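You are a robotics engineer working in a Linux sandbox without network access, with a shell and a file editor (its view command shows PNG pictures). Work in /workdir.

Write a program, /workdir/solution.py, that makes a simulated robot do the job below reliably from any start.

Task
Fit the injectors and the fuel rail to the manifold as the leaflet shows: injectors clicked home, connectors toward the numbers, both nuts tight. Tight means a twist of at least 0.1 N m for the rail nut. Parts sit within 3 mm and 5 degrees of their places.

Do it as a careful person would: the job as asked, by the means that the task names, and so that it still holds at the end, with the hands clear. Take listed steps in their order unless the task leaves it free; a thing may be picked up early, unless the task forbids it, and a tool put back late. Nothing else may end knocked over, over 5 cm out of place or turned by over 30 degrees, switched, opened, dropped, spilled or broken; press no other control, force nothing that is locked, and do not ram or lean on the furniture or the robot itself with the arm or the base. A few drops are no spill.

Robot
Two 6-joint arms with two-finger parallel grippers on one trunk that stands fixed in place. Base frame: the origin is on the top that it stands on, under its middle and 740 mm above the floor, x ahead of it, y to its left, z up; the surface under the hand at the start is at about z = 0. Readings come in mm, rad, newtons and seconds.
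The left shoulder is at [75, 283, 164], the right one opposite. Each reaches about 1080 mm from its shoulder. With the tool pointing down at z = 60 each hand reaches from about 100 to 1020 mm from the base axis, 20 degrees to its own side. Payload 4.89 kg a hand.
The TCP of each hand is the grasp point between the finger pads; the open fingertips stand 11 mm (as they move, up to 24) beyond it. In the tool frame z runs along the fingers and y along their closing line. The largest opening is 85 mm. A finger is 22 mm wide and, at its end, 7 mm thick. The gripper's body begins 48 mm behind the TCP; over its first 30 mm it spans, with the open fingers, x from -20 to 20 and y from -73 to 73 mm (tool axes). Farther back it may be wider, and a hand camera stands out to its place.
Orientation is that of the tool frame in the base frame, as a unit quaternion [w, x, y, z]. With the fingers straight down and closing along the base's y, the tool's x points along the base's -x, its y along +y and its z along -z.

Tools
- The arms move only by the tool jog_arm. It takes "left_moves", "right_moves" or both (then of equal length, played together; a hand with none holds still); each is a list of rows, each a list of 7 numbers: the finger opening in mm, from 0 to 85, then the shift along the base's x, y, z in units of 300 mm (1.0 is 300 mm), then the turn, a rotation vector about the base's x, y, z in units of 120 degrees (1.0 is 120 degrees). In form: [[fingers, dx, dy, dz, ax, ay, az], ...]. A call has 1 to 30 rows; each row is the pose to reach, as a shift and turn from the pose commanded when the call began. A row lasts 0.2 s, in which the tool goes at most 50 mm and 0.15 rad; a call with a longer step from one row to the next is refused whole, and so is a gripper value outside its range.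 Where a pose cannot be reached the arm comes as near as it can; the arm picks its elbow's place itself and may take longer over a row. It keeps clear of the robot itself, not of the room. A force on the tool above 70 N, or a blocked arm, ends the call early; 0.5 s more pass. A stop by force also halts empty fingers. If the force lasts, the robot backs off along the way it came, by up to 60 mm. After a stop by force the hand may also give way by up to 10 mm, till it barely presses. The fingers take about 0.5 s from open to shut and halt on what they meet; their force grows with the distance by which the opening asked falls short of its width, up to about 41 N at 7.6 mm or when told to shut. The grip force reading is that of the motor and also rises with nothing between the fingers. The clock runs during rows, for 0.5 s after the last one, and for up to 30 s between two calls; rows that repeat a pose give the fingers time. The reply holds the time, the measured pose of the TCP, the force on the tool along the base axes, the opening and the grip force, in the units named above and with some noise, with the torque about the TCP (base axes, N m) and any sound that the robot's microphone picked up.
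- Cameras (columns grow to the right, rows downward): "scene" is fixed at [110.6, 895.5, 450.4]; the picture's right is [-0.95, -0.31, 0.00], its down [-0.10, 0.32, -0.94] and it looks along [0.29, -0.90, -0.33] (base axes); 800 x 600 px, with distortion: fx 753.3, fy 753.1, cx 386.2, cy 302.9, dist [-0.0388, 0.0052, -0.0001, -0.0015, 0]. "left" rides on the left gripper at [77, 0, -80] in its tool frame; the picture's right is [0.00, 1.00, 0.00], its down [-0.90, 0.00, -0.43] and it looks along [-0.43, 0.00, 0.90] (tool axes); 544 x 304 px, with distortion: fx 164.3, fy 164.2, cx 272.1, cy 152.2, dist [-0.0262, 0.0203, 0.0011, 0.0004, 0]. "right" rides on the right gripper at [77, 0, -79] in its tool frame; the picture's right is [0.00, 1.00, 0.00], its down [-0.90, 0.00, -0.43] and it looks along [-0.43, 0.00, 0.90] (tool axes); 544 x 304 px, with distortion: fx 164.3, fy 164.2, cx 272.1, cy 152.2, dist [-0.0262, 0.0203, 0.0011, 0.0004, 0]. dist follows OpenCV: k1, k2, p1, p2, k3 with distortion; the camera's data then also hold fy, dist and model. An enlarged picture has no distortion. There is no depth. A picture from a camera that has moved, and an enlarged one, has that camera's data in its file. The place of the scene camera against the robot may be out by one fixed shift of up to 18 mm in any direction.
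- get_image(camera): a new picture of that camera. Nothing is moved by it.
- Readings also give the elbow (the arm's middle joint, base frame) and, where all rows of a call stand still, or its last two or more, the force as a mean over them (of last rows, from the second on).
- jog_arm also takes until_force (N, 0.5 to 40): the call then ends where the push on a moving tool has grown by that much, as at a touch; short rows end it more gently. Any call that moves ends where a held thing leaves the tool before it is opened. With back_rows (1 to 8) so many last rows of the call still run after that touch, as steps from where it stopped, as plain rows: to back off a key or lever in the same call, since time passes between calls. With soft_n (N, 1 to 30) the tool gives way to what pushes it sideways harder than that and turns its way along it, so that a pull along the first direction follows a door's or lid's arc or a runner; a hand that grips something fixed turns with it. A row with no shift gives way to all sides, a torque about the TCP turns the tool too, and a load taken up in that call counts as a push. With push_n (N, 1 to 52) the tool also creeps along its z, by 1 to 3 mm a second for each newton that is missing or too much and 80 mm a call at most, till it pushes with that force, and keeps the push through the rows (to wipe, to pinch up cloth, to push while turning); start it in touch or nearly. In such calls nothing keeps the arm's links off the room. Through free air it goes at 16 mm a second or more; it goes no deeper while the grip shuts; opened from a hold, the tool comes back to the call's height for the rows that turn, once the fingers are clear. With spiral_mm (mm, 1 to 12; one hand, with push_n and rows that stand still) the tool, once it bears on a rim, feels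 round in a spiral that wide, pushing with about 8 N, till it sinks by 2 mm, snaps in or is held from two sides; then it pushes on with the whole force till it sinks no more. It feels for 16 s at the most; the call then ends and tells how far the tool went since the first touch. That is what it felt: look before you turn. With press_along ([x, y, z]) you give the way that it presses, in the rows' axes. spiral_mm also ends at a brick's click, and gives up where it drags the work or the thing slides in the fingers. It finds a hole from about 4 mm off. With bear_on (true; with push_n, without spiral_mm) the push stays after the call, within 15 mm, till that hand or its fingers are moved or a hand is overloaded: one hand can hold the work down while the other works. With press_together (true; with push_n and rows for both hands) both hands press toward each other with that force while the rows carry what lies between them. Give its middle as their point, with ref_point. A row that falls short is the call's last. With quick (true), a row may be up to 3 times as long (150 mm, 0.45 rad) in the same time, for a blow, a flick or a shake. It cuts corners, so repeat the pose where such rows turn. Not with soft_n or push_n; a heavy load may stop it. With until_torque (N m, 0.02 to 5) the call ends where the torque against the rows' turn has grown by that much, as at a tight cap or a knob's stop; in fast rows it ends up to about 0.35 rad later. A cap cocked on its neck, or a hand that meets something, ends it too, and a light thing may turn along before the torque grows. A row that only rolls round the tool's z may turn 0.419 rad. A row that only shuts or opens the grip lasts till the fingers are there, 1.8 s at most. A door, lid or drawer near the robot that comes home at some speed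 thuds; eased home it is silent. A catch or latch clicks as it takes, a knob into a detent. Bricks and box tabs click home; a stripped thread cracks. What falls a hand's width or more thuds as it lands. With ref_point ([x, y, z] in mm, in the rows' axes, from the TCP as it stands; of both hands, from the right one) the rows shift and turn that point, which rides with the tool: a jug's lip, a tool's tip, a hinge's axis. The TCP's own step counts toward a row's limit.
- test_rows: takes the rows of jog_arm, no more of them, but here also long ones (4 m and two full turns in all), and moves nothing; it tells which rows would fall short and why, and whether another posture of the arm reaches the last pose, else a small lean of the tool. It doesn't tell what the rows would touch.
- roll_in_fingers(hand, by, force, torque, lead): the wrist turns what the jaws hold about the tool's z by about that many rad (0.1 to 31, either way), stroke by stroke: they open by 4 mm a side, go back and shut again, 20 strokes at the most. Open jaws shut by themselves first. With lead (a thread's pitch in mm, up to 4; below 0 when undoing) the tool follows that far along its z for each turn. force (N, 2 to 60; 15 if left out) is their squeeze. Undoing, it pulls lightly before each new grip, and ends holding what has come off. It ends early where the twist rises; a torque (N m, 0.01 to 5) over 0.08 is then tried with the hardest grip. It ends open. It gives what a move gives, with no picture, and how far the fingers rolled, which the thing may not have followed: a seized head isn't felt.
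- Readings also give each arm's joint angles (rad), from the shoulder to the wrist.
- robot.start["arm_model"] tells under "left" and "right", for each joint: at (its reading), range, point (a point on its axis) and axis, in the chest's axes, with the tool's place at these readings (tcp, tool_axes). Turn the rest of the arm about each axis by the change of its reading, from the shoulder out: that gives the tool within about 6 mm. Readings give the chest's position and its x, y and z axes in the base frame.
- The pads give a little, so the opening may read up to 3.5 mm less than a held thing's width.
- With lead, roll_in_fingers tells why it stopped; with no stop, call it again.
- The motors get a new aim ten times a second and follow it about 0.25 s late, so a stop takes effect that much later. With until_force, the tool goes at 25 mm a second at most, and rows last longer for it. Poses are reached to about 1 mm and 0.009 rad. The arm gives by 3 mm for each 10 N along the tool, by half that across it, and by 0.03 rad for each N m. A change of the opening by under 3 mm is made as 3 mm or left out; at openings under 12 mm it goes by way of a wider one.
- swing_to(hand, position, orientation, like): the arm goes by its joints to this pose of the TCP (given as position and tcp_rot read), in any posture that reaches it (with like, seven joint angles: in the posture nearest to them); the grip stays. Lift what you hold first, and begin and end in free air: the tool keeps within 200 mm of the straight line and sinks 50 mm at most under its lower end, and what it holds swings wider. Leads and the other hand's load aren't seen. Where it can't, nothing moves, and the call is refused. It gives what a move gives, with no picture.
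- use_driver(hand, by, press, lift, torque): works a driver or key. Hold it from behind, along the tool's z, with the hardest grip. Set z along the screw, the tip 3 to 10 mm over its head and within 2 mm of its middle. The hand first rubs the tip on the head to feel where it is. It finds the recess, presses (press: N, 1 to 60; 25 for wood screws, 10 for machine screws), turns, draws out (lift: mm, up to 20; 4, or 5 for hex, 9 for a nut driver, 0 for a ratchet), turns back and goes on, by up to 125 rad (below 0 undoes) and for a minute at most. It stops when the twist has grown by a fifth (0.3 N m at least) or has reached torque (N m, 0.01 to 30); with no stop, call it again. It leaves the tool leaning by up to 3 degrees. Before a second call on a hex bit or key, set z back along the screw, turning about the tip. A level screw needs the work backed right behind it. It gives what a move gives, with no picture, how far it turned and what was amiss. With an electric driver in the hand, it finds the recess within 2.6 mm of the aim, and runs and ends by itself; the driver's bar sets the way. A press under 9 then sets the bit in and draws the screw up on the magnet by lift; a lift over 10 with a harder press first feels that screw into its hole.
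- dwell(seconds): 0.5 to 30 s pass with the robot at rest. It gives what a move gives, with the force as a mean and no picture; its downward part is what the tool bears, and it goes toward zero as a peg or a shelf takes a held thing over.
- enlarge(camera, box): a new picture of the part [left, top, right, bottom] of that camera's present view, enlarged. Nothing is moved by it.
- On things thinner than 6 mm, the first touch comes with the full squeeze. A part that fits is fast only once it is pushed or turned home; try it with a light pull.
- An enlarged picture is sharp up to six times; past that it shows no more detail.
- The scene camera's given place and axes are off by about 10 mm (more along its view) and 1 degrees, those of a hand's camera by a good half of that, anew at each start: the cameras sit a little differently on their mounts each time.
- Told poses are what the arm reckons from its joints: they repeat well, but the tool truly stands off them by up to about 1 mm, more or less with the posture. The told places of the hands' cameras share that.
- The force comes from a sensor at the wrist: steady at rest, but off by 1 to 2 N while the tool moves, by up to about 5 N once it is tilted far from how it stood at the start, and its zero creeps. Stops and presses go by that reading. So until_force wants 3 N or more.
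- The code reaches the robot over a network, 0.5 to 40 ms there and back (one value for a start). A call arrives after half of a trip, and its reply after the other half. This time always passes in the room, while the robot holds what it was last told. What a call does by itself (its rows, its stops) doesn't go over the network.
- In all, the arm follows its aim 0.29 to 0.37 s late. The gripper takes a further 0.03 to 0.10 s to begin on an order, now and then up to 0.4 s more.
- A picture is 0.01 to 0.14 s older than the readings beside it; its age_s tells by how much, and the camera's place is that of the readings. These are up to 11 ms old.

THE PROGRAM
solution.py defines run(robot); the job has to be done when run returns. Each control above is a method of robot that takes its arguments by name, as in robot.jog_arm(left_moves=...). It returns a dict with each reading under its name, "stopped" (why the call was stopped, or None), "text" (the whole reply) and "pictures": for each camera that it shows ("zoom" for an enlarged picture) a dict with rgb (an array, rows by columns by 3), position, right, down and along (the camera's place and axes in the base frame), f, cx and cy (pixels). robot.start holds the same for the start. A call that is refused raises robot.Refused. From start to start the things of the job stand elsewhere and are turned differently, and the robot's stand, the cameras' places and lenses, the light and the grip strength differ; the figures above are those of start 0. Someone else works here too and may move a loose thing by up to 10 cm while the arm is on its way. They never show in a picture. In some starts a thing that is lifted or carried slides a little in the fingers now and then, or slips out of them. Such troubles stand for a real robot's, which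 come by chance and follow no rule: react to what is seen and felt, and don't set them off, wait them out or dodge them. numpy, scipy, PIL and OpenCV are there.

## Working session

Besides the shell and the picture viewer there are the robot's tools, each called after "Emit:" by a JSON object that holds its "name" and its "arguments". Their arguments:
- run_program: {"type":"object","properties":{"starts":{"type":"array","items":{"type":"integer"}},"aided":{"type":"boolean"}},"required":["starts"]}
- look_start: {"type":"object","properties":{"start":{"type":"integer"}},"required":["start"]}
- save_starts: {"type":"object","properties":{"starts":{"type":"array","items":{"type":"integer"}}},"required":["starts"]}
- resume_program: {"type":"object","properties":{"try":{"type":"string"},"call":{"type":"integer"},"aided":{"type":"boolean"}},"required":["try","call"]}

Start 0 reads:
t: 0.0
left_position: [504.0, 334.9, 392.6]
left_tcp_rot: [0.0, 0.0, 1.0, 0.0]
left_ft_force: [0.0, 0.0, 0.0]
left_moment: [0.0, 0.0, 0.0]
left_opening: 85.2
left_grip_force: 0.1
left_joint angles: [-0.112, -0.136, 0.0, 1.58, 1.443, 1.571, -0.112]
left_elbow: [4.0, 406.9, 585.0]
right_position: [518.1, -214.8, 392.8]
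right_tcp_rot: [-0.001, 0.0, 1.0, 0.0]
right_ft_force: [0.0, 0.0, 0.0]
right_moment: [0.0, 0.0, 0.0]
right_opening: 85.2
right_grip_force: 0.1
right_joint angles: [0.152, -0.012, 0.0, 1.464, 1.452, 1.571, 0.15]
right_elbow: [54.1, -414.1, 589.0]
chest position: [-0.0, 0.0, 163.9]
chest axes: [[1.0, -0.0002, 0.0], [0.0002, 1.0, 0.0], [0.0, 0.0, 1.0]]
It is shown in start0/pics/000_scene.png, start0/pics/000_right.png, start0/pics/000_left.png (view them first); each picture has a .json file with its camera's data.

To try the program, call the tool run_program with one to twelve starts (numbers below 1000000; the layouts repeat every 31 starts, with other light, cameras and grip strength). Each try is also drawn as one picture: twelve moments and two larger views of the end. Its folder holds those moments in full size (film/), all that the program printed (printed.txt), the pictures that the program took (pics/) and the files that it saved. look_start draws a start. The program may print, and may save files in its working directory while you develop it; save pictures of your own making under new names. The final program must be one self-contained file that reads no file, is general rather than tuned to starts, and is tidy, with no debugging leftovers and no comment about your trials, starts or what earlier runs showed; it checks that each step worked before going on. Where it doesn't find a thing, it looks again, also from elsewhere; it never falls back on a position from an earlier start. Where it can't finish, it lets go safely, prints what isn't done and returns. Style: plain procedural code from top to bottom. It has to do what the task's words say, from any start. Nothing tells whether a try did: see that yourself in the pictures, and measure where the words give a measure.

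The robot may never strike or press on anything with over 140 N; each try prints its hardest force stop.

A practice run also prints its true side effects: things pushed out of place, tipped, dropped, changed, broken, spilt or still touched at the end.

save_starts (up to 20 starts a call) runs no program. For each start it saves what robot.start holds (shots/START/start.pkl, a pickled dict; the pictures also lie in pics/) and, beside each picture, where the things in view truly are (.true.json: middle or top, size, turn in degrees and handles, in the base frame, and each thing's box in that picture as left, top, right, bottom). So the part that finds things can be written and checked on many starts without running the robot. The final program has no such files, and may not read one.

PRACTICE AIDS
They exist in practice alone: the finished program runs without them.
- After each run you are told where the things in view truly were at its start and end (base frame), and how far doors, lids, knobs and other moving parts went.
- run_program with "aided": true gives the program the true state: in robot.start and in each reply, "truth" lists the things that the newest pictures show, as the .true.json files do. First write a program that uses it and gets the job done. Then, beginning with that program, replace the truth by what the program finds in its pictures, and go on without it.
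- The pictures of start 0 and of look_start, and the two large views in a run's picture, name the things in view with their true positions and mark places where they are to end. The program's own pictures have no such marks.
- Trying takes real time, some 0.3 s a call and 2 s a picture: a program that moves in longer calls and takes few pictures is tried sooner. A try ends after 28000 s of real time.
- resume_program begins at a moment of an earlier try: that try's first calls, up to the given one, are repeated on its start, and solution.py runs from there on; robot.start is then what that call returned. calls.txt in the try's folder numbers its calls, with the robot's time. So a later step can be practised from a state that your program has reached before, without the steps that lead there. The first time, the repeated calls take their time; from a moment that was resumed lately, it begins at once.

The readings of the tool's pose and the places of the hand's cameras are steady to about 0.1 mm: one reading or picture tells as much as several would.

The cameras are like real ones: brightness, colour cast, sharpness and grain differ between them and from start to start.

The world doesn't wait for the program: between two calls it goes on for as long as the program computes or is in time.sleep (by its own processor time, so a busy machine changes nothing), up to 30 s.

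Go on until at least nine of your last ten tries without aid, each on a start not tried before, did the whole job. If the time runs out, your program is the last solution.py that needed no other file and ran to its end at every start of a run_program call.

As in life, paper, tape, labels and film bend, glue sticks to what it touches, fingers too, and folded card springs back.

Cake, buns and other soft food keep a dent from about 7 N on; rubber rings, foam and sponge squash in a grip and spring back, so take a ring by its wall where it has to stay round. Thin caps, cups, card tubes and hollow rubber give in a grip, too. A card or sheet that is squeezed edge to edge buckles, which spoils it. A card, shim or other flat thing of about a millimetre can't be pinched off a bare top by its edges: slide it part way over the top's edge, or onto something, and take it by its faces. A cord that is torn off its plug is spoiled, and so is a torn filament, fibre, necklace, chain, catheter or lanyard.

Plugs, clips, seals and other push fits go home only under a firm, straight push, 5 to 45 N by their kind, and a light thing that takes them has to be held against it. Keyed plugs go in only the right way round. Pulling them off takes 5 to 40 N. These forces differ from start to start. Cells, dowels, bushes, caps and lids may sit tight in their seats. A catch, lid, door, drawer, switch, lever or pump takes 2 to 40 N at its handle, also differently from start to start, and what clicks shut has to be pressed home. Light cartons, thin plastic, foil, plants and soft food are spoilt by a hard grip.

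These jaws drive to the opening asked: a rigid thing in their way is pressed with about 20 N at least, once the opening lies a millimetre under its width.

```bash
cd /workdir; ls -laR . | head -50; cat start0/pics/*.json; nproc; free -g; python3 -c "import numpy, scipy, cv2; print(numpy.__version__, scipy.__version__, cv2.__version__)"
```

```text
.:
total 16
drwxr-xr-x  4 agent agent 4096 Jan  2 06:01 .
drwxr-xr-x 22 root  root  4096 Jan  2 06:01 ..
drwxr-xr-x  2 agent agent 4096 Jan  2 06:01 pics
drwxr-xr-x  3 agent agent 4096 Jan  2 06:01 start0

./pics:
total 8
drwxr-xr-x 2 agent agent 4096 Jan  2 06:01 .
drwxr-xr-x 4 agent agent 4096 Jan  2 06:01 ..

./start0:
total 12
drwxr-xr-x 3 agent agent 4096 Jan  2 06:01 .
drwxr-xr-x 4 agent agent 4096 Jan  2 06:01 ..
drwxr-xr-x 2 agent agent 4096 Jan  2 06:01 pics

./start0/pics:
total 1196
drwxr-xr-x 2 agent agent   4096 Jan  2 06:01 .
drwxr-xr-x 3 agent agent   4096 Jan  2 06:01 ..
-rw-r--r-- 1 agent agent    269 Jan  1  1970 000_left.json
-rw-r--r-- 1 agent agent 227964 Jan  1  1970 000_left.png
-rw-r--r-- 1 agent agent    267 Jan  1  1970 000_right.json
-rw-r--r-- 1 agent agent 264219 Jan  1  1970 000_right.png
-rw-r--r-- 1 agent agent    273 Jan  1  1970 000_scene.json
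-rw-r--r-- 1 agent agent 704825 Jan  1  1970 000_scene.png
{"position": [426.9, 335.3, 471.9], "right": [0.0003, 1.0, 0.0017], "down": [0.9018, -0.001, 0.4321], "along": [0.4321, 0.0014, -0.9018], "f": 164.3, "cx": 272.1, "cy": 152.2, "fy": 164.2, "dist": [-0.0262, 0.0203, 0.0011, 0.0004, 0], "model": "radial", "age_s": 0.038}{"position": [441.1, -214.3, 472.8], "right": [-0.0008, 1.0, 0.0017], "down": [0.9025, 0.0, 0.4306], "along": [0.4306, 0.0018, -0.9025], "f": 164.3, "cx": 272.1, "cy": 152.2, "fy": 164.2, "dist": [-0.0262, 0.0203, 0.0011, 0.0004, 0], "model": "radial", "age_s": 0.04}{"position": [110.6, 895.5, 450.4], "right": [-0.9522, -0.3054, 0.0], "down": [-0.1016, 0.3168, -0.943], "along": [0.288, -0.898, -0.3327], "f": 753.3, "cx": 386.2, "cy": 302.9, "fy": 753.1, "dist": [-0.0388, 0.0052, -0.0001, -0.0015, 0], "model": "radial", "age_s": 0.028}2
               total        used        free      shared  buff/cache   available
Mem:               3           0           3           0           0           3
Swap:              0           0           0
2.3.5 1.16.1 4.12.0
```

View /workdir/start0/pics/000_scene.png

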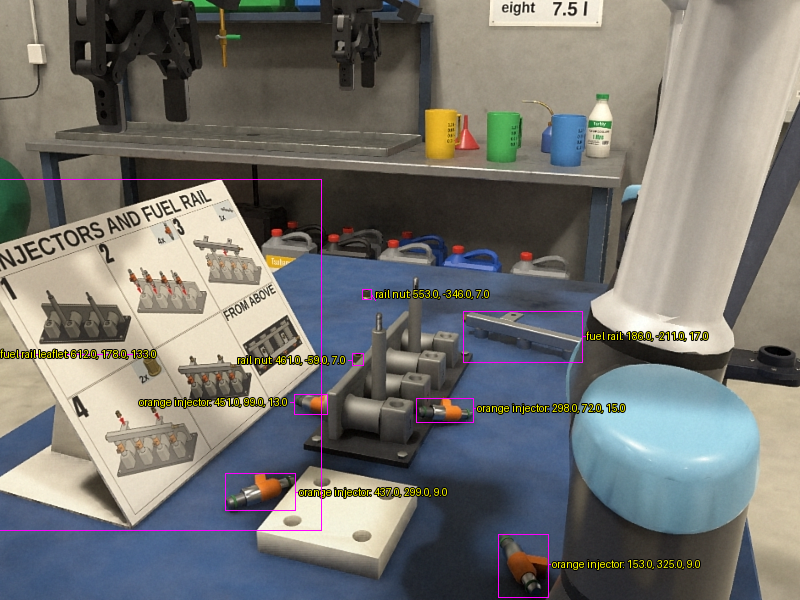

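View /workdir/start0/pics/000_right.png

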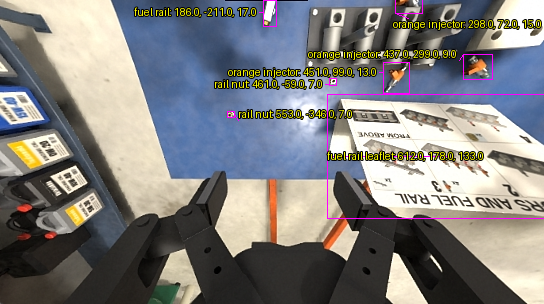

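View /workdir/start0/pics/000_left.png

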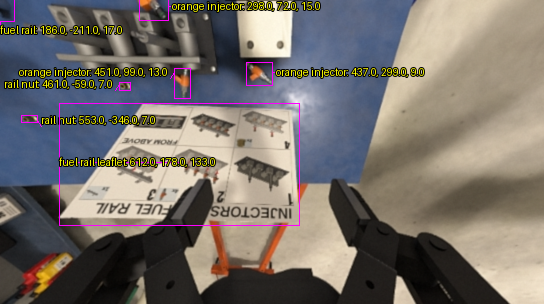

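Emit:
{"name": "save_starts", "arguments": {"starts": [0,1,2,3,4,5,6,7,8,9,10,11,12,13,14,15,16,17,18,19]}}

```text
shots/0: start.pkl, pics/000_scene.true.json, pics/000_right.true.json, pics/000_left.true.json
shots/1: start.pkl, pics/000_scene.true.json, pics/000_right.true.json, pics/000_left.true.json
shots/2: start.pkl, pics/000_scene.true.json, pics/000_right.true.json, pics/000_left.true.json
shots/3: start.pkl, pics/000_scene.true.json, pics/000_right.true.json, pics/000_left.true.json
shots/4: start.pkl, pics/000_scene.true.json, pics/000_right.true.json, pics/000_left.true.json
shots/5: start.pkl, pics/000_scene.true.json, pics/000_right.true.json, pics/000_left.true.json
shots/6: start.pkl, pics/000_scene.true.json, pics/000_right.true.json, pics/000_left.true.json
shots/7: start.pkl, pics/000_scene.true.json, pics/000_right.true.json, pics/000_left.true.json
shots/8: start.pkl, pics/000_scene.true.json, pics/000_right.true.json, pics/000_left.true.json
shots/9: start.pkl, pics/000_scene.true.json, pics/000_right.true.json, pics/000_left.true.json
shots/10: start.pkl, pics/000_scene.true.json, pics/000_right.true.json, pics/000_left.true.json
shots/11: start.pkl, pics/000_scene.true.json, pics/000_right.true.json, pics/000_left.true.json
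shots/12: start.pkl, pics/000_scene.true.json, pics/000_right.true.json, pics/000_left.true.json
shots/13: start.pkl, pics/000_scene.true.json, pics/000_right.true.json, pics/000_left.true.json
shots/14: start.pkl, pics/000_scene.true.json, pics/000_right.true.json, pics/000_left.true.json
shots/15: start.pkl, pics/000_scene.true.json, pics/000_right.true.json, pics/000_left.true.json
shots/16: start.pkl, pics/000_scene.true.json, pics/000_right.true.json, pics/000_left.true.json
shots/17: start.pkl, pics/000_scene.true.json, pics/000_right.true.json, pics/000_left.true.json
shots/18: start.pkl, pics/000_scene.true.json, pics/000_right.true.json, pics/000_left.true.json
shots/19: start.pkl, pics/000_scene.true.json, pics/000_right.true.json, pics/000_left.true.json
```

Emit:
{"name": "look_start", "arguments": {"start": 1}}

```text
t: 0.0
left_position: [534.1, 172.6, 313.7]
left_tcp_rot: [0.0, -0.001, 1.0, 0.0]
left_ft_force: [0.0, 0.0, 0.0]
left_moment: [0.0, 0.0, 0.0]
left_opening: 85.1
left_grip_force: 0.0
left_joint angles: [0.227, 0.063, 0.0, 1.59, 1.653, 1.571, 0.229]
left_elbow: [85.0, 407.1, 587.9]
right_position: [577.8, -307.3, 382.0]
right_tcp_rot: [0.0, 0.0, 1.0, 0.0]
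right_ft_force: [0.0, 0.0, 0.0]
right_moment: [0.0, 0.0, 0.0]
right_opening: 85.1
right_grip_force: 0.1
right_joint angles: [-0.042, 0.054, 0.0, 1.426, 1.478, 1.571, -0.042]
right_elbow: [82.9, -414.1, 588.0]
chest position: [0.1, 0.1, 163.9]
chest axes: [[1.0, -0.0002, 0.0], [0.0002, 1.0, 0.0], [0.0, 0.0, 1.0]]
pictures: runs/002_start1/pics/000_scene.png, runs/002_start1/pics/000_right.png, runs/002_start1/pics/000_left.png
```

```bash
cd /workdir; ls shots/0 shots/0/pics; cat shots/0/pics/*.true.json; python3 -c "
import pickle
s=pickle.load(open('shots/0/start.pkl','rb'))
for k,v in s.items():
    if k!='pictures': print(k,':',v)
for k,v in s['pictures'].items(): print(k,{a:(b if a!='rgb' else b.shape) for a,b in v.items()})
"
```

```text
shots/0:
pics
start.pkl

shots/0/pics:
000_left.json
000_left.png
000_left.true.json
000_right.json
000_right.png
000_right.true.json
000_scene.json
000_scene.png
000_scene.true.json
{"time_s": 0.0, "things": [{"name": "fuel rail", "centre": [186.0, -211.0, 17.0], "size": [314.0, 61.0, 34.0], "yaw": 163.0, "tilt": 0, "foot_top_z": [0.0, 34.0], "box": [-46, -27, 14, 21]}, {"name": "orange injector", "centre": [451.0, 99.0, 13.0], "size": [20.0, 34.0, 76.0], "yaw": 21.0, "tilt": 82, "foot_top_z": [-4.0, 30.0], "box": [174, 68, 190, 98]}, {"name": "orange injector", "centre": [437.0, 299.0, 9.0], "size": [20.0, 34.0, 76.0], "yaw": -36.0, "tilt": 90, "foot_top_z": [-2.0, 20.0], "box": [246, 62, 272, 85]}, {"name": "orange injector", "centre": [153.0, 325.0, 9.0], "size": [20.0, 34.0, 76.0], "yaw": -148.0, "tilt": 90, "foot_top_z": [-2.0, 20.0]}, {"name": "orange injector", "centre": [298.0, 72.0, 15.0], "size": [20.0, 34.0, 76.0], "yaw": -169.0, "tilt": 103, "foot_top_z": [-5.0, 36.0], "box": [139, -2, 168, 20]}, {"name": "rail nut",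 "centre": [553.0, -346.0, 7.0], "size": [18.0, 18.0, 14.0], "yaw": 148.0, "tilt": 0, "foot_top_z": [0.0, 14.0], "box": [21, 115, 37, 122]}, {"name": "rail nut", "centre": [461.0, -59.0, 7.0], "size": [18.0, 18.0, 14.0], "yaw": -126.0, "tilt": 0, "foot_top_z": [0.0, 14.0], "box": [119, 82, 130, 90]}, {"name": "fuel rail leaflet", "centre": [612.0, 178.0, 133.0], "size": [420.0, 193.0, 265.0], "yaw": -92.0, "tilt": 0, "foot_top_z": [0.0, 265.0], "box": [59, 103, 299, 225]}]}{"time_s": 0.0, "things": [{"name": "fuel rail", "centre": [186.0, -211.0, 17.0], "size": [314.0, 61.0, 34.0], "yaw": 163.0, "tilt": 0, "foot_top_z": [0.0, 34.0], "box": [263, 0, 276, 26]}, {"name": "orange injector", "centre": [451.0, 99.0, 13.0], "size": [20.0, 34.0, 76.0], "yaw": 21.0, "tilt": 82, "foot_top_z": [-4.0, 30.0], "box": [383, 62, 409, 93]}, {"name": "orange injector", "centre": [437.0, 299.0, 9.0], "size": [20.0, 34.0, 76.0], "yaw": -36.0, "tilt": 90, "foot_top_z": [-2.0, 20.0], "box": [463, 54, 492, 79]}, {"name": "orange injector", "centre": [153.0, 325.0, 9.0], "size": [20.0, 34.0, 76.0], "yaw": -148.0, "tilt": 90, "foot_top_z": [-2.0, 20.0]}, {"name": "orange injector", "centre": [298.0, 72.0, 15.0], "size": [20.0, 34.0, 76.0], "yaw": -169.0, "tilt": 103, "foot_top_z": [-5.0, 36.0], "box": [395, -3, 422, 13]}, {"name": "rail nut", "centre": [553.0, -346.0, 7.0], "size": [18.0, 18.0, 14.0], "yaw": 148.0, "tilt": 0, "foot_top_z": [0.0, 14.0], "box": [227, 111, 234, 117]}, {"name": "rail nut", "centre": [461.0, -59.0, 7.0], "size": [18.0, 18.0, 14.0], "yaw": -126.0, "tilt": 0, "foot_top_z": [0.0, 14.0], "box": [329, 78, 336, 85]}, {"name": "fuel rail leaflet", "centre": [612.0, 178.0, 133.0], "size": [420.0, 193.0, 265.0], "yaw": -92.0, "tilt": 0, "foot_top_z": [0.0, 265.0], "box": [327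, 94, 571, 218]}]}{"time_s": 0.0, "things": [{"name": "fuel rail", "centre": [186.0, -211.0, 17.0], "size": [314.0, 61.0, 34.0], "yaw": 163.0, "tilt": 0, "foot_top_z": [0.0, 34.0], "box": [463, 311, 582, 362]}, {"name": "orange injector", "centre": [451.0, 99.0, 13.0], "size": [20.0, 34.0, 76.0], "yaw": 21.0, "tilt": 82, "foot_top_z": [-4.0, 30.0], "box": [294, 394, 327, 414]}, {"name": "orange injector", "centre": [437.0, 299.0, 9.0], "size": [20.0, 34.0, 76.0], "yaw": -36.0, "tilt": 90, "foot_top_z": [-2.0, 20.0], "box": [225, 473, 295, 510]}, {"name": "orange injector", "centre": [153.0, 325.0, 9.0], "size": [20.0, 34.0, 76.0], "yaw": -148.0, "tilt": 90, "foot_top_z": [-2.0, 20.0], "box": [498, 534, 548, 597]}, {"name": "orange injector", "centre": [298.0, 72.0, 15.0], "size": [20.0, 34.0, 76.0], "yaw": -169.0, "tilt": 103, "foot_top_z": [-5.0, 36.0], "box": [416, 398, 473, 422]}, {"name": "rail nut", "centre": [553.0, -346.0, 7.0], "size": [18.0, 18.0, 14.0], "yaw": 148.0, "tilt": 0, "foot_top_z": [0.0, 14.0], "box": [362, 289, 371, 299]}, {"name": "rail nut", "centre": [461.0, -59.0, 7.0], "size": [18.0, 18.0, 14.0], "yaw": -126.0, "tilt": 0, "foot_top_z": [0.0, 14.0], "box": [352, 353, 363, 365]}, {"name": "fuel rail leaflet", "centre": [612.0, 178.0, 133.0], "size": [420.0, 193.0, 265.0], "yaw": -92.0, "tilt": 0, "foot_top_z": [0.0, 265.0], "box": [-29, 179, 321, 530]}]}stopped : None
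text : t: 0.0
left_position: [504.0, 334.9, 392.6]
left_tcp_rot: [0.0, 0.0, 1.0, 0.0]
left_ft_force: [0.0, 0.0, 0.0]
left_moment: [0.0, 0.0, 0.0]
left_opening: 85.2
left_grip_force: 0.1
left_joint angles: [-0.112, -0.136, 0.0, 1.58, 1.443, 1.571, -0.112]
left_elbow: [4.0, 406.9, 585.0]
right_position: [518.1, -214.8, 392.8]
right_tcp_rot: [-0.001, 0.0, 1.0, 0.0]
right_ft_force: [0.0, 0.0, 0.0]
right_moment: [0.0, 0.0, 0.0]
right_opening: 85.2
right_grip_force: 0.1
right_joint angles: [0.152, -0.012, 0.0, 1.464, 1.452, 1.571, 0.15]
right_elbow: [54.1, -414.1, 589.0]
chest position: [-0.0, 0.0, 163.9]
chest axes: [[1.0, -0.0002, 0.0], [0.0002, 1.0, 0.0], [0.0, 0.0, 1.0]]
t : 0.0
left_position : [504.0, 334.9, 392.6]
left_tcp_rot : [0.0, 0.0, 1.0, 0.0]
left_ft_force : [0.0, 0.0, 0.0]
left_moment : [0.0, 0.0, 0.0]
left_opening : 85.2
left_grip_force : 0.1
left_joint angles : [-0.112, -0.136, 0.0, 1.58, 1.443, 1.571, -0.112]
left_elbow : [4.0, 406.9, 585.0]
right_position : [518.1, -214.8, 392.8]
right_tcp_rot : [-0.001, 0.0, 1.0, 0.0]
right_ft_force : [0.0, 0.0, 0.0]
right_moment : [0.0, 0.0, 0.0]
right_opening : 85.2
right_grip_force : 0.1
right_joint angles : [0.152, -0.012, 0.0, 1.464, 1.452, 1.571, 0.15]
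right_elbow : [54.1, -414.1, 589.0]
chest position : [-0.0, 0.0, 163.9]
chest axes : [[1.0, -0.0002, 0.0], [0.0002, 1.0, 0.0], [0.0, 0.0, 1.0]]
arm_model : {'left': {'at': [-0.11188, -0.13544, 0.0, 1.57935, 1.44426, 1.5708, -0.11205], 'range': [[-2.96706, 2.96706], [-1.65806, 1.95477], [0.0, 0.0], [0.03491, 2.86234], [-1.15192, 4.76475], [-2.96706, 2.96706], [-3.05433, 3.05433]], 'point': [[60.0, 420.0, 0.0], [75.4, 282.9, 0.0], [75.4, 282.9, 0.0], [3.7, 406.6, 421.1], [390.2, 450.0, 470.8], [404.3, 323.8, 470.8], [503.7, 335.0, 370.8]], 'axis': [[0.0, 0.0, -1.0], [-0.1116, 0.9938, 0.0], [0.0, 0.0, 0.0], [-0.1116, 0.9938, 0.0], [0.1116, -0.9938, 0.0], [0.9938, 0.1116, 0.0004], [-0.0004, -0.0001, 1.0]], 'slides': [False, False, False, False, False, False, False], 'tcp': [503.8, 335.0, 228.8], 'tool_axes': [[-1.0, 0.0003, -0.0004], [0.0003, 1.0, 0.0001], [0.0004, 0.0001, -1.0]]}, 'right': {'at': [0.15097, -0.01239, 0.0, 1.4652, 1.45159, 1.5708, 0.15027], 'range': [[-2.96706, 2.96706], [-1.65806, 1.95477], [0.0, 0.0], [0.03491, 2.86234], [-1.15192, 4.76475], [-2.96706, 2.96706], [-3.05433, 3.05433]], 'point': [[60.0, -420.0, 0.0], [39.2, -283.6, 0.0], [39.2, -283.6, 0.0], [53.8, -413.9, 425.0], [438.6, -355.3, 471.1], [419.5, -229.7, 471.1], [518.2, -214.7, 371.0]], 'axis': [[0.0, 0.0, 1.0], [-0.1504, 0.9886, 0.0], [0.0, 0.0, 0.0], [-0.1504, 0.9886, 0.0], [0.1504, -0.9886, 0.0], [-0.9886, -0.1504, 0.0013], [-0.0013, -0.0001, -1.0]], 'slides': [False, False, False, False, False, False, False], 'tcp': [518.1, -214.7, 229.0], 'tool_axes': [[-1.0, -0.0008, 0.0013], [-0.0008, 1.0, -0.0001], [-0.0013, -0.0001, -1.0]]}}
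scene {'position': array([110.6, 895.5, 450.4]), 'right': array([-0.9522, -0.3054,  0.    ]), 'down': array([-0.1016,  0.3168, -0.943 ]), 'along': array([ 0.288 , -0.898 , -0.3327]), 'f': 753.3, 'cx': 386.2, 'cy': 302.9, 'fy': 753.1, 'dist': array([-0.0388,  0.0052, -0.0001, -0.0015,  0.    ]), 'model': 'radial', 'age_s': 0.028, 'rgb': (600, 800, 3)}
right {'position': array([ 441.1, -214.3,  472.8]), 'right': array([-8.0e-04,  1.0e+00,  1.7e-03]), 'down': array([0.9025, 0.    , 0.4306]), 'along': array([ 0.4306,  0.0018, -0.9025]), 'f': 164.3, 'cx': 272.1, 'cy': 152.2, 'fy': 164.2, 'dist': array([-0.0262,  0.0203,  0.0011,  0.0004,  0.    ]), 'model': 'radial', 'age_s': 0.04, 'rgb': (304, 544, 3)}
left {'position': array([426.9, 335.3, 471.9]), 'right': array([3.0e-04, 1.0e+00, 1.7e-03]), 'down': array([ 0.9018, -0.001 ,  0.4321]), 'along': array([ 0.4321,  0.0014, -0.9018]), 'f': 164.3, 'cx': 272.1, 'cy': 152.2, 'fy': 164.2, 'dist': array([-0.0262,  0.0203,  0.0011,  0.0004,  0.    ]), 'model': 'radial', 'age_s': 0.038, 'rgb': (304, 544, 3)}
```

View /workdir/runs/002_start1/pics/000_scene.png

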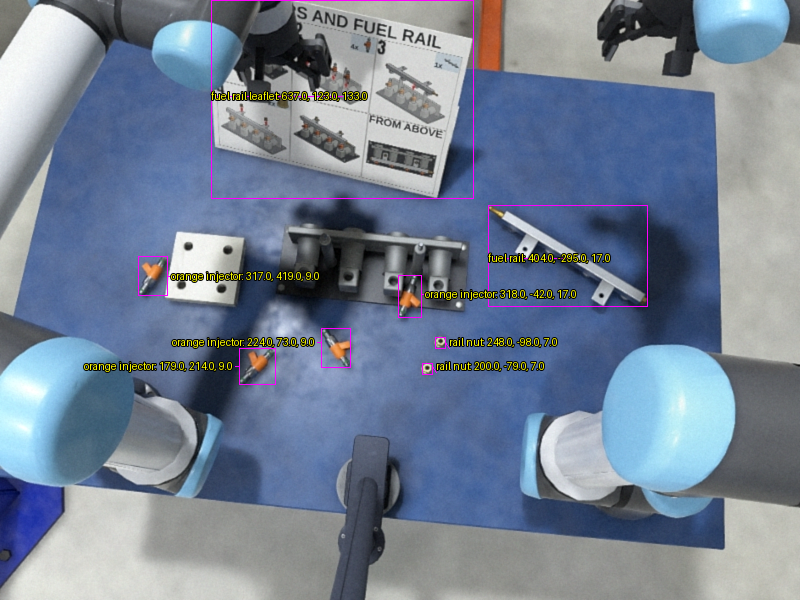

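```bash
cd /workdir; mkdir -p dev; cat > dev/sheet.py <<'E'
import pickle, json, numpy as np, cv2, glob, sys
ids=list(range(20))
ims=[]
for i in ids:
    s=pickle.load(open(f'shots/{i}/start.pkl','rb'))
    p=s['pictures']['scene']
    im=cv2.resize(p['rgb'][:,:,::-1],(480,360),interpolation=cv2.INTER_AREA)
    cv2.putText(im,str(i),(5,25),0,0.9,(0,255,255),2)
    ims.append(im)
    print(i,'cam',p['position'],p['f'],p['rgb'].shape,'L',s['left_position'],'R',s['right_position'],s['chest position'], s['pictures']['left']['f'], s['arm_model']['left']['point'][0])
    th={}
    for c in ['scene','left','right']:
        for t in json.load(open(f'shots/{i}/pics/000_{c}.true.json'))['things']:
            th[(t['name'],tuple(t['centre']))]=t
    for k,t in sorted(th.items()): print('    ',t['name'],t['centre'],t['size'],t['yaw'],t['tilt'],t['foot_top_z'])
for k in range(2):
    g=ims[k*10:k*10+10]+[np.zeros_like(ims[0])]*2
    cv2.imwrite(f'pics/sheet{k}.png',np.vstack([np.hstack(g[r*4:r*4+4]) for r in range(3)]))
E
python3 dev/sheet.py
```

```text
0 cam [110.6 895.5 450.4] 753.3 (600, 800, 3) L [504.0, 334.9, 392.6] R [518.1, -214.8, 392.8] [-0.0, 0.0, 163.9] 164.3 [60.0, 420.0, 0.0]
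     fuel rail [186.0, -211.0, 17.0] [314.0, 61.0, 34.0] 163.0 0 [0.0, 34.0]
     fuel rail leaflet [612.0, 178.0, 133.0] [420.0, 193.0, 265.0] -92.0 0 [0.0, 265.0]
     orange injector [153.0, 325.0, 9.0] [20.0, 34.0, 76.0] -148.0 90 [-2.0, 20.0]
     orange injector [298.0, 72.0, 15.0] [20.0, 34.0, 76.0] -169.0 103 [-5.0, 36.0]
     orange injector [437.0, 299.0, 9.0] [20.0, 34.0, 76.0] -36.0 90 [-2.0, 20.0]
     orange injector [451.0, 99.0, 13.0] [20.0, 34.0, 76.0] 21.0 82 [-4.0, 30.0]
     rail nut [461.0, -59.0, 7.0] [18.0, 18.0, 14.0] -126.0 0 [0.0, 14.0]
     rail nut [553.0, -346.0, 7.0] [18.0, 18.0, 14.0] 148.0 0 [0.0, 14.0]
1 cam [  37.5  -24.1 1154.8] 671.9 (600, 800, 3) L [534.1, 172.6, 313.7] R [577.8, -307.3, 382.0] [0.1, 0.1, 163.9] 164.3 [60.0, 420.0, 0.0]
     fuel rail [404.0, -295.0, 17.0] [314.0, 61.0, 34.0] 62.0 0 [0.0, 34.0]
     fuel rail leaflet [637.0, 123.0, 133.0] [420.0, 193.0, 265.0] -98.0 0 [0.0, 265.0]
     orange injector [179.0, 214.0, 9.0] [20.0, 34.0, 76.0] 53.0 90 [-2.0, 20.0]
     orange injector [224.0, 73.0, 9.0] [20.0, 34.0, 76.0] -49.0 90 [-2.0, 20.0]
     orange injector [317.0, 419.0, 9.0] [20.0, 34.0, 76.0] 67.0 90 [-2.0, 20.0]
     orange injector [318.0, -42.0, 17.0] [20.0, 34.0, 76.0] -104.0 90 [6.0, 28.0]
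     rail nut [200.0, -79.0, 7.0] [18.0, 18.0, 14.0] -75.0 0 [0.0, 14.0]
     rail nut [248.0, -98.0, 7.0] [18.0, 18.0, 14.0] -66.0 0 [0.0, 14.0]
2 cam [-84.4   5.  812.8] 353.0 (600, 800, 3) L [461.7, 457.5, 310.7] R [557.6, -60.5, 370.4] [-0.0, -0.1, 164.1] 164.3 [60.0, 420.0, 0.0]
     fuel rail [299.0, -195.0, 17.0] [314.0, 61.0, 34.0] 31.0 0 [0.0, 34.0]
     fuel rail leaflet [603.0, 148.0, 133.0] [420.0, 193.0, 265.0] -87.0 0 [0.0, 265.0]
     orange injector [176.0, 196.0, 9.0] [20.0, 34.0, 76.0] -109.0 90 [-2.0, 20.0]
     orange injector [416.0, 396.0, 9.0] [20.0, 34.0, 76.0] -56.0 90 [-2.0, 20.0]
     orange injector [426.0, 516.0, 9.0] [20.0, 34.0, 76.0] -60.0 90 [-2.0, 20.0]
     orange injector [437.0, 132.0, 9.0] [20.0, 34.0, 76.0] -170.0 90 [-2.0, 20.0]
     rail nut [205.0, 67.0, 7.0] [18.0, 18.0, 14.0] 38.0 0 [0.0, 14.0]
     rail nut [387.0, -51.0, 7.0] [18.0, 18.0, 14.0] 148.0 0 [0.0, 14.0]
3 cam [  18.8 -773.5  749.7] 798.7 (600, 800, 3) L [577.3, 387.3, 362.5] R [464.5, -100.1, 363.2] [-0.1, 0.2, 164.1] 164.3 [60.0, 420.0, 0.0]
     fuel rail [326.0, -313.0, 17.0] [314.0, 61.0, 34.0] -145.0 0 [0.0, 34.0]
     fuel rail leaflet [655.0, 120.0, 133.0] [420.0, 193.0, 265.0] -90.0 0 [0.0, 265.0]
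     orange injector [199.0, 351.0, 9.0] [20.0, 34.0, 76.0] -70.0 90 [-2.0, 20.0]
     orange injector [219.0, 157.0, 9.0] [20.0, 34.0, 76.0] 96.0 90 [-2.0, 20.0]
     orange injector [331.0, 30.0, 17.0] [20.0, 34.0, 76.0] -100.0 90 [6.0, 28.0]
     orange injector [499.0, 168.0, 9.0] [20.0, 34.0, 76.0] -88.0 90 [-2.0, 20.0]
     rail nut [247.0, -113.0, 7.0] [18.0, 18.0, 14.0] -114.0 0 [0.0, 14.0]
     rail nut [477.0, -70.0, 7.0] [18.0, 18.0, 14.0] 18.0 0 [0.0, 14.0]
4 cam [  83.    14.9 1130.3] 644.9 (600, 800, 3) L [567.2, 326.3, 385.3] R [578.4, -259.4, 338.9] [0.2, -0.1, 163.9] 164.3 [60.0, 420.0, 0.0]
     fuel rail [437.0, -241.0, 17.0] [314.0, 61.0, 34.0] -102.0 0 [0.0, 34.0]
     fuel rail leaflet [630.0, 27.0, 133.0] [420.0, 193.0, 265.0] -93.0 0 [0.0, 265.0]
     orange injector [230.0, 119.0, 9.0] [20.0, 34.0, 76.0] -3.0 90 [-2.0, 20.0]
     orange injector [276.0, 416.0, 9.0] [20.0, 34.0, 76.0] -1.0 90 [-2.0, 20.0]
     orange injector [455.0, 196.0, 10.0] [20.0, 34.0, 76.0] 3.0 84 [-6.0, 27.0]
     rail nut [218.0, 2.0, 7.0] [18.0, 18.0, 14.0] 123.0 0 [0.0, 14.0]
     rail nut [307.0, -250.0, 7.0] [18.0, 18.0, 14.0] -100.0 0 [0.0, 14.0]
5 cam [ 52.8 720.7 717.9] 655.8 (600, 800, 3) L [478.1, 293.6, 362.5] R [543.3, -139.1, 361.6] [-0.2, 0.2, 163.9] 164.3 [60.0, 420.0, 0.0]
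     fuel rail [247.0, -213.0, 17.0] [314.0, 61.0, 34.0] 106.0 0 [0.0, 34.0]
     fuel rail leaflet [553.0, 208.0, 133.0] [420.0, 193.0, 265.0] -91.0 0 [0.0, 265.0]
     orange injector [203.0, 198.0, 9.0] [20.0, 34.0, 76.0] -152.0 90 [-2.0, 20.0]
     orange injector [225.0, 96.0, 9.0] [20.0, 34.0, 76.0] 41.0 90 [-2.0, 20.0]
     orange injector [300.0, 34.0, 14.0] [20.0, 34.0, 76.0] 179.0 90 [-4.0, 32.0]
     rail nut [241.0, -13.0, 7.0] [18.0, 18.0, 14.0] 31.0 0 [0.0, 14.0]
     rail nut [528.0, -41.0, 7.0] [18.0, 18.0, 14.0] 170.0 0 [0.0, 14.0]
6 cam [-346.6  531.3 1355.5] 715.8 (600, 800, 3) L [451.6, 474.6, 316.1] R [342.2, -739.8, 326.5] [-0.0, 0.1, 163.9] 164.3 [60.0, 420.0, 0.0]
     fuel rail [374.0, -423.0, 17.0] [314.0, 61.0, 34.0] -83.0 0 [0.0, 34.0]
     orange injector [57.0, 274.0, 9.0] [20.0, 34.0, 76.0] 126.0 90 [-2.0, 20.0]
     orange injector [243.0, 298.0, 9.0] [20.0, 34.0, 76.0] -103.0 90 [-2.0, 20.0]
     orange injector [286.0, 364.0, 9.0] [20.0, 34.0, 76.0] 26.0 90 [-2.0, 20.0]
     orange injector [388.0, -125.0, 9.0] [20.0, 34.0, 76.0] -48.0 90 [-2.0, 20.0]
     rail nut [166.0, -376.0, 7.0] [18.0, 18.0, 14.0] -107.0 0 [0.0, 14.0]
     rail nut [204.0, -334.0, 7.0] [18.0, 18.0, 14.0] -168.0 0 [0.0, 14.0]
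7 cam [  78.2 -137.9 1153.9] 798.7 (600, 800, 3) L [315.7, 742.7, 303.6] R [474.6, 2.2, 393.7] [-0.0, -0.1, 164.0] 164.3 [60.0, 420.0, 0.0]
     fuel rail [239.0, -259.0, 17.0] [314.0, 61.0, 34.0] -153.0 0 [0.0, 34.0]
     fuel rail leaflet [634.0, 112.0, 133.0] [420.0, 193.0, 265.0] -80.0 0 [0.0, 265.0]
     orange injector [200.0, 288.0, 9.0] [20.0, 34.0, 76.0] 85.0 90 [-2.0, 20.0]
     orange injector [212.0, 365.0, 9.0] [20.0, 34.0, 76.0] 48.0 90 [-2.0, 20.0]
     orange injector [259.0, 322.0, 9.0] [20.0, 34.0, 76.0] 139.0 90 [-2.0, 20.0]
     orange injector [359.0, 294.0, 17.0] [20.0, 34.0, 76.0] 70.0 90 [5.0, 29.0]
     rail nut [224.0, 80.0, 7.0] [18.0, 18.0, 14.0] 41.0 0 [0.0, 14.0]
     rail nut [473.0, 84.0, 7.0] [18.0, 18.0, 14.0] -108.0 0 [0.0, 14.0]
8 cam [ 134.6 -832.7  663.4] 673.6 (600, 800, 3) L [547.0, 125.2, 330.8] R [588.0, -349.4, 373.3] [0.1, 0.2, 164.1] 164.3 [60.0, 420.0, 0.0]
     fuel rail [382.0, -344.0, 17.0] [314.0, 61.0, 34.0] -164.0 0 [0.0, 34.0]
     fuel rail leaflet [669.0, -18.0, 133.0] [420.0, 193.0, 265.0] -90.0 0 [0.0, 265.0]
     orange injector [199.0, -21.0, 9.0] [20.0, 34.0, 76.0] 69.0 90 [-2.0, 20.0]
     orange injector [215.0, 100.0, 9.0] [20.0, 34.0, 76.0] -95.0 90 [-2.0, 20.0]
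     orange injector [417.0, 207.0, 13.0] [20.0, 34.0, 76.0] 87.0 75 [-13.0, 38.0]
     orange injector [458.0, 258.0, 9.0] [20.0, 34.0, 76.0] -27.0 90 [-2.0, 20.0]
     rail nut [240.0, -155.0, 7.0] [18.0, 18.0, 14.0] -96.0 0 [0.0, 14.0]
     rail nut [487.0, -199.0, 7.0] [18.0, 18.0, 14.0] 67.0 0 [0.0, 14.0]
9 cam [-70.8 747.5 720.3] 739.1 (600, 800, 3) L [518.4, 214.9, 329.2] R [624.6, -346.9, 336.4] [0.1, 0.1, 164.1] 164.3 [60.0, 420.0, 0.0]
     fuel rail [256.0, -248.0, 17.0] [314.0, 61.0, 34.0] 47.0 0 [0.0, 34.0]
     fuel rail leaflet [602.0, 30.0, 133.0] [420.0, 193.0, 265.0] -94.0 0 [0.0, 265.0]
     orange injector [241.0, 457.0, 9.0] [20.0, 34.0, 76.0] -102.0 90 [-2.0, 20.0]
     orange injector [244.0, -15.0, 12.0] [20.0, 34.0, 76.0] 164.0 90 [-3.0, 27.0]
     orange injector [432.0, 168.0, 9.0] [20.0, 34.0, 76.0] 136.0 90 [-2.0, 20.0]
     orange injector [475.0, 317.0, 9.0] [20.0, 34.0, 76.0] 90.0 90 [-2.0, 20.0]
     rail nut [202.0, 70.0, 7.0] [18.0, 18.0, 14.0] 97.0 0 [0.0, 14.0]
     rail nut [455.0, -91.0, 7.0] [18.0, 18.0, 14.0] -154.0 0 [0.0, 14.0]
10 cam [ 92.9 806.5 805.7] 523.1 (600, 800, 3) L [490.5, 272.3, 339.3] R [465.8, -88.9, 407.1] [-0.2, 0.1, 164.0] 164.3 [60.0, 420.0, 0.0]
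     fuel rail [255.0, -202.0, 17.0] [314.0, 61.0, 34.0] 37.0 0 [0.0, 34.0]
     fuel rail leaflet [657.0, 93.0, 133.0] [420.0, 193.0, 265.0] -96.0 0 [0.0, 265.0]
     orange injector [232.0, 555.0, 9.0] [20.0, 34.0, 76.0] 74.0 90 [-2.0, 20.0]
     orange injector [291.0, 149.0, 14.0] [20.0, 34.0, 76.0] 160.0 77 [-4.0, 32.0]
     orange injector [451.0, 423.0, 9.0] [20.0, 34.0, 76.0] 138.0 90 [-2.0, 20.0]
     orange injector [481.0, 251.0, 9.0] [20.0, 34.0, 76.0] 151.0 90 [-2.0, 20.0]
     rail nut [133.0, 2.0, 7.0] [18.0, 18.0, 14.0] 21.0 0 [0.0, 14.0]
     rail nut [576.0, -210.0, 7.0] [18.0, 18.0, 14.0] -138.0 0 [0.0, 14.0]
11 cam [-222.6 -424.  1000.7] 798.7 (600, 800, 3) L [466.8, 401.4, 409.4] R [387.0, 35.9, 323.4] [-0.1, 0.1, 163.8] 164.3 [60.0, 420.0, 0.0]
     fuel rail [381.0, -275.0, 17.0] [314.0, 61.0, 34.0] -122.0 0 [0.0, 34.0]
     fuel rail leaflet [599.0, 196.0, 133.0] [420.0, 193.0, 265.0] -94.0 0 [0.0, 265.0]
     orange injector [77.0, 239.0, 9.0] [20.0, 34.0, 76.0] -118.0 90 [-2.0, 20.0]
     orange injector [163.0, 220.0, 9.0] [20.0, 34.0, 76.0] 163.0 90 [-2.0, 20.0]
     orange injector [262.0, 280.0, 17.0] [20.0, 34.0, 76.0] 105.0 90 [6.0, 28.0]
     orange injector [394.0, 272.0, 16.0] [20.0, 34.0, 76.0] -9.0 90 [-4.0, 35.0]
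     rail nut [162.0, 126.0, 7.0] [18.0, 18.0, 14.0] -122.0 0 [0.0, 14.0]
     rail nut [228.0, 172.0, 7.0] [18.0, 18.0, 14.0] 36.0 0 [0.0, 14.0]
12 cam [  23.1 1247.8  593.7] 798.7 (600, 800, 3) L [564.0, 360.9, 309.2] R [515.1, -223.0, 407.1] [0.0, 0.0, 164.0] 164.3 [60.0, 420.0, 0.0]
     fuel rail [421.0, -344.0, 17.0] [314.0, 61.0, 34.0] 150.0 0 [0.0, 34.0]
     fuel rail leaflet [649.0, 181.0, 133.0] [420.0, 193.0, 265.0] -96.0 0 [0.0, 265.0]
     orange injector [205.0, 300.0, 9.0] [20.0, 34.0, 76.0] 41.0 90 [-2.0, 20.0]
     orange injector [235.0, 110.0, 9.0] [20.0, 34.0, 76.0] -18.0 90 [-2.0, 20.0]
     orange injector [288.0, 398.0, 9.0] [20.0, 34.0, 76.0] -108.0 90 [-2.0, 20.0]
     orange injector [452.0, 108.0, 11.0] [20.0, 34.0, 76.0] 58.0 98 [-5.0, 28.0]
     rail nut [311.0, -149.0, 7.0] [18.0, 18.0, 14.0] -84.0 0 [0.0, 14.0]
     rail nut [475.0, 47.0, 7.0] [18.0, 18.0, 14.0] 150.0 0 [0.0, 14.0]
13 cam [-104.7  798.2  742.1] 727.5 (600, 800, 3) L [495.5, 263.4, 306.4] R [582.3, -119.0, 318.2] [-0.0, -0.1, 164.0] 164.3 [60.0, 420.0, 0.0]
     fuel rail [248.0, -252.0, 17.0] [314.0, 61.0, 34.0] -15.0 0 [0.0, 34.0]
     fuel rail leaflet [647.0, 242.0, 133.0] [420.0, 193.0, 265.0] -95.0 0 [0.0, 265.0]
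     orange injector [214.0, 486.0, 9.0] [20.0, 34.0, 76.0] -52.0 90 [-2.0, 20.0]
     orange injector [262.0, 191.0, 9.0] [20.0, 34.0, 76.0] 20.0 90 [-2.0, 20.0]
     orange injector [341.0, 577.0, 9.0] [20.0, 34.0, 76.0] -78.0 90 [-2.0, 20.0]
     orange injector [471.0, 319.0, 9.0] [20.0, 34.0, 76.0] 135.0 90 [-2.0, 20.0]
     rail nut [210.0, 319.0, 7.0] [18.0, 18.0, 14.0] -123.0 0 [0.0, 14.0]
     rail nut [433.0, -89.0, 7.0] [18.0, 18.0, 14.0] 62.0 0 [0.0, 14.0]
14 cam [  30.1 -250.1 1083.5] 578.6 (600, 800, 3) L [541.9, 447.7, 335.2] R [465.3, -97.0, 366.4] [-0.0, -0.1, 164.0] 164.3 [60.0, 420.0, 0.0]
     fuel rail [277.0, -293.0, 17.0] [314.0, 61.0, 34.0] -4.0 0 [0.0, 34.0]
     fuel rail leaflet [621.0, 56.0, 133.0] [420.0, 193.0, 265.0] -90.0 0 [0.0, 265.0]
     orange injector [154.0, 242.0, 9.0] [20.0, 34.0, 76.0] 32.0 90 [-2.0, 20.0]
     orange injector [211.0, 404.0, 9.0] [20.0, 34.0, 76.0] 8.0 90 [-2.0, 20.0]
     orange injector [359.0, 193.0, 17.0] [20.0, 34.0, 76.0] 121.0 90 [4.0, 29.0]
     orange injector [455.0, 224.0, 9.0] [20.0, 34.0, 76.0] -39.0 90 [-2.0, 20.0]
     rail nut [407.0, -187.0, 7.0] [18.0, 18.0, 14.0] 15.0 0 [0.0, 14.0]
     rail nut [490.0, -32.0, 7.0] [18.0, 18.0, 14.0] 80.0 0 [0.0, 14.0]
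15 cam [ 65.3 716.4 632. ] 744.0 (600, 800, 3) L [542.5, 142.6, 345.9] R [511.9, -358.8, 402.5] [0.1, 0.1, 163.9] 164.3 [60.0, 420.0, 0.0]
     fuel rail [256.0, -216.0, 17.0] [314.0, 61.0, 34.0] -179.0 0 [0.0, 34.0]
     fuel rail leaflet [590.0, 112.0, 133.0] [420.0, 193.0, 265.0] -90.0 0 [0.0, 265.0]
     orange injector [392.0, 16.0, 15.0] [20.0, 34.0, 76.0] 9.0 98 [-6.0, 35.0]
     orange injector [426.0, 251.0, 9.0] [20.0, 34.0, 76.0] 102.0 90 [-2.0, 20.0]
     orange injector [440.0, 107.0, 9.0] [20.0, 34.0, 76.0] -10.0 90 [-2.0, 20.0]
     orange injector [450.0, -4.0, 9.0] [20.0, 34.0, 76.0] -42.0 90 [-2.0, 20.0]
     rail nut [128.0, -83.0, 7.0] [18.0, 18.0, 14.0] -2.0 0 [0.0, 14.0]
     rail nut [169.0, -26.0, 7.0] [18.0, 18.0, 14.0] -64.0 0 [0.0, 14.0]
16 cam [ 97.3 890.2 720. ] 659.4 (600, 800, 3) L [589.4, 213.5, 315.2] R [450.7, -149.6, 409.9] [0.1, -0.1, 164.2] 164.3 [60.0, 420.0, 0.0]
     fuel rail [430.0, -201.0, 17.0] [314.0, 61.0, 34.0] 179.0 0 [0.0, 34.0]
     fuel rail leaflet [605.0, 235.0, 133.0] [420.0, 193.0, 265.0] -101.0 0 [0.0, 265.0]
     orange injector [202.0, 457.0, 9.0] [20.0, 34.0, 76.0] 23.0 90 [-2.0, 20.0]
     orange injector [228.0, 56.0, 9.0] [20.0, 34.0, 76.0] 28.0 90 [-2.0, 20.0]
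     orange injector [257.0, 243.0, 9.0] [20.0, 34.0, 76.0] 37.0 90 [-2.0, 20.0]
     orange injector [260.0, 53.0, 9.0] [20.0, 34.0, 76.0] 4.0 90 [-2.0, 20.0]
     rail nut [233.0, -130.0, 7.0] [18.0, 18.0, 14.0] 57.0 0 [0.0, 14.0]
     rail nut [351.0, -73.0, 7.0] [18.0, 18.0, 14.0] 156.0 0 [0.0, 14.0]
17 cam [ 20.4 333.2 860.4] 686.6 (600, 800, 3) L [458.4, 122.1, 388.2] R [653.5, -281.9, 271.9] [-0.0, 0.1, 164.1] 164.3 [60.0, 420.0, 0.0]
     fuel rail [155.0, -185.0, 17.0] [314.0, 61.0, 34.0] 73.0 0 [0.0, 34.0]
     fuel rail leaflet [650.0, -26.0, 133.0] [420.0, 193.0, 265.0] -91.0 0 [0.0, 265.0]
     orange injector [146.0, 25.0, 9.0] [20.0, 34.0, 76.0] -97.0 90 [-2.0, 20.0]
     orange injector [213.0, 47.0, 9.0] [20.0, 34.0, 76.0] 179.0 90 [-2.0, 20.0]
     orange injector [451.0, -12.0, 9.0] [20.0, 34.0, 76.0] -155.0 90 [-2.0, 20.0]
     orange injector [465.0, 100.0, 9.0] [20.0, 34.0, 76.0] -23.0 90 [-2.0, 20.0]
     rail nut [263.0, -44.0, 7.0] [18.0, 18.0, 14.0] -143.0 0 [0.0, 14.0]
     rail nut [350.0, -397.0, 7.0] [18.0, 18.0, 14.0] -77.0 0 [0.0, 14.0]
18 cam [-309.6  203.2 1556. ] 798.7 (600, 800, 3) L [414.3, 631.3, 332.1] R [506.7, -240.8, 387.7] [0.0, 0.0, 163.9] 164.3 [60.0, 420.0, 0.0]
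     fuel rail [400.0, -325.0, 17.0] [314.0, 61.0, 34.0] -129.0 0 [0.0, 34.0]
     orange injector [95.0, 267.0, 9.0] [20.0, 34.0, 76.0] -157.0 90 [-2.0, 20.0]
     orange injector [114.0, 110.0, 9.0] [20.0, 34.0, 76.0] -43.0 90 [-2.0, 20.0]
     orange injector [348.0, 547.0, 9.0] [20.0, 34.0, 76.0] 99.0 90 [-2.0, 20.0]
     orange injector [445.0, 385.0, 9.0] [20.0, 34.0, 76.0] 122.0 90 [-2.0, 20.0]
     rail nut [388.0, -98.0, 7.0] [18.0, 18.0, 14.0] -162.0 0 [0.0, 14.0]
     rail nut [423.0, 115.0, 7.0] [18.0, 18.0, 14.0] -134.0 0 [0.0, 14.0]
19 cam [-13.2 706.7 725. ] 741.2 (600, 800, 3) L [510.1, 233.7, 339.9] R [532.8, -173.7, 352.2] [0.1, -0.1, 164.1] 164.3 [60.0, 420.0, 0.0]
     fuel rail [176.0, -103.0, 17.0] [314.0, 61.0, 34.0] -72.0 0 [0.0, 34.0]
     fuel rail leaflet [622.0, 112.0, 133.0] [420.0, 193.0, 265.0] -89.0 0 [0.0, 265.0]
     orange injector [153.0, 193.0, 9.0] [20.0, 34.0, 76.0] -130.0 90 [-2.0, 20.0]
     orange injector [163.0, 116.0, 9.0] [20.0, 34.0, 76.0] 80.0 90 [-2.0, 20.0]
     orange injector [454.0, 229.0, 9.0] [20.0, 34.0, 76.0] -101.0 90 [-2.0, 20.0]
     orange injector [456.0, 323.0, 9.0] [20.0, 34.0, 76.0] -119.0 90 [-2.0, 20.0]
     rail nut [230.0, 85.0, 7.0] [18.0, 18.0, 14.0] -161.0 0 [0.0, 14.0]
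     rail nut [525.0, -188.0, 7.0] [18.0, 18.0, 14.0] -118.0 0 [0.0, 14.0]
```

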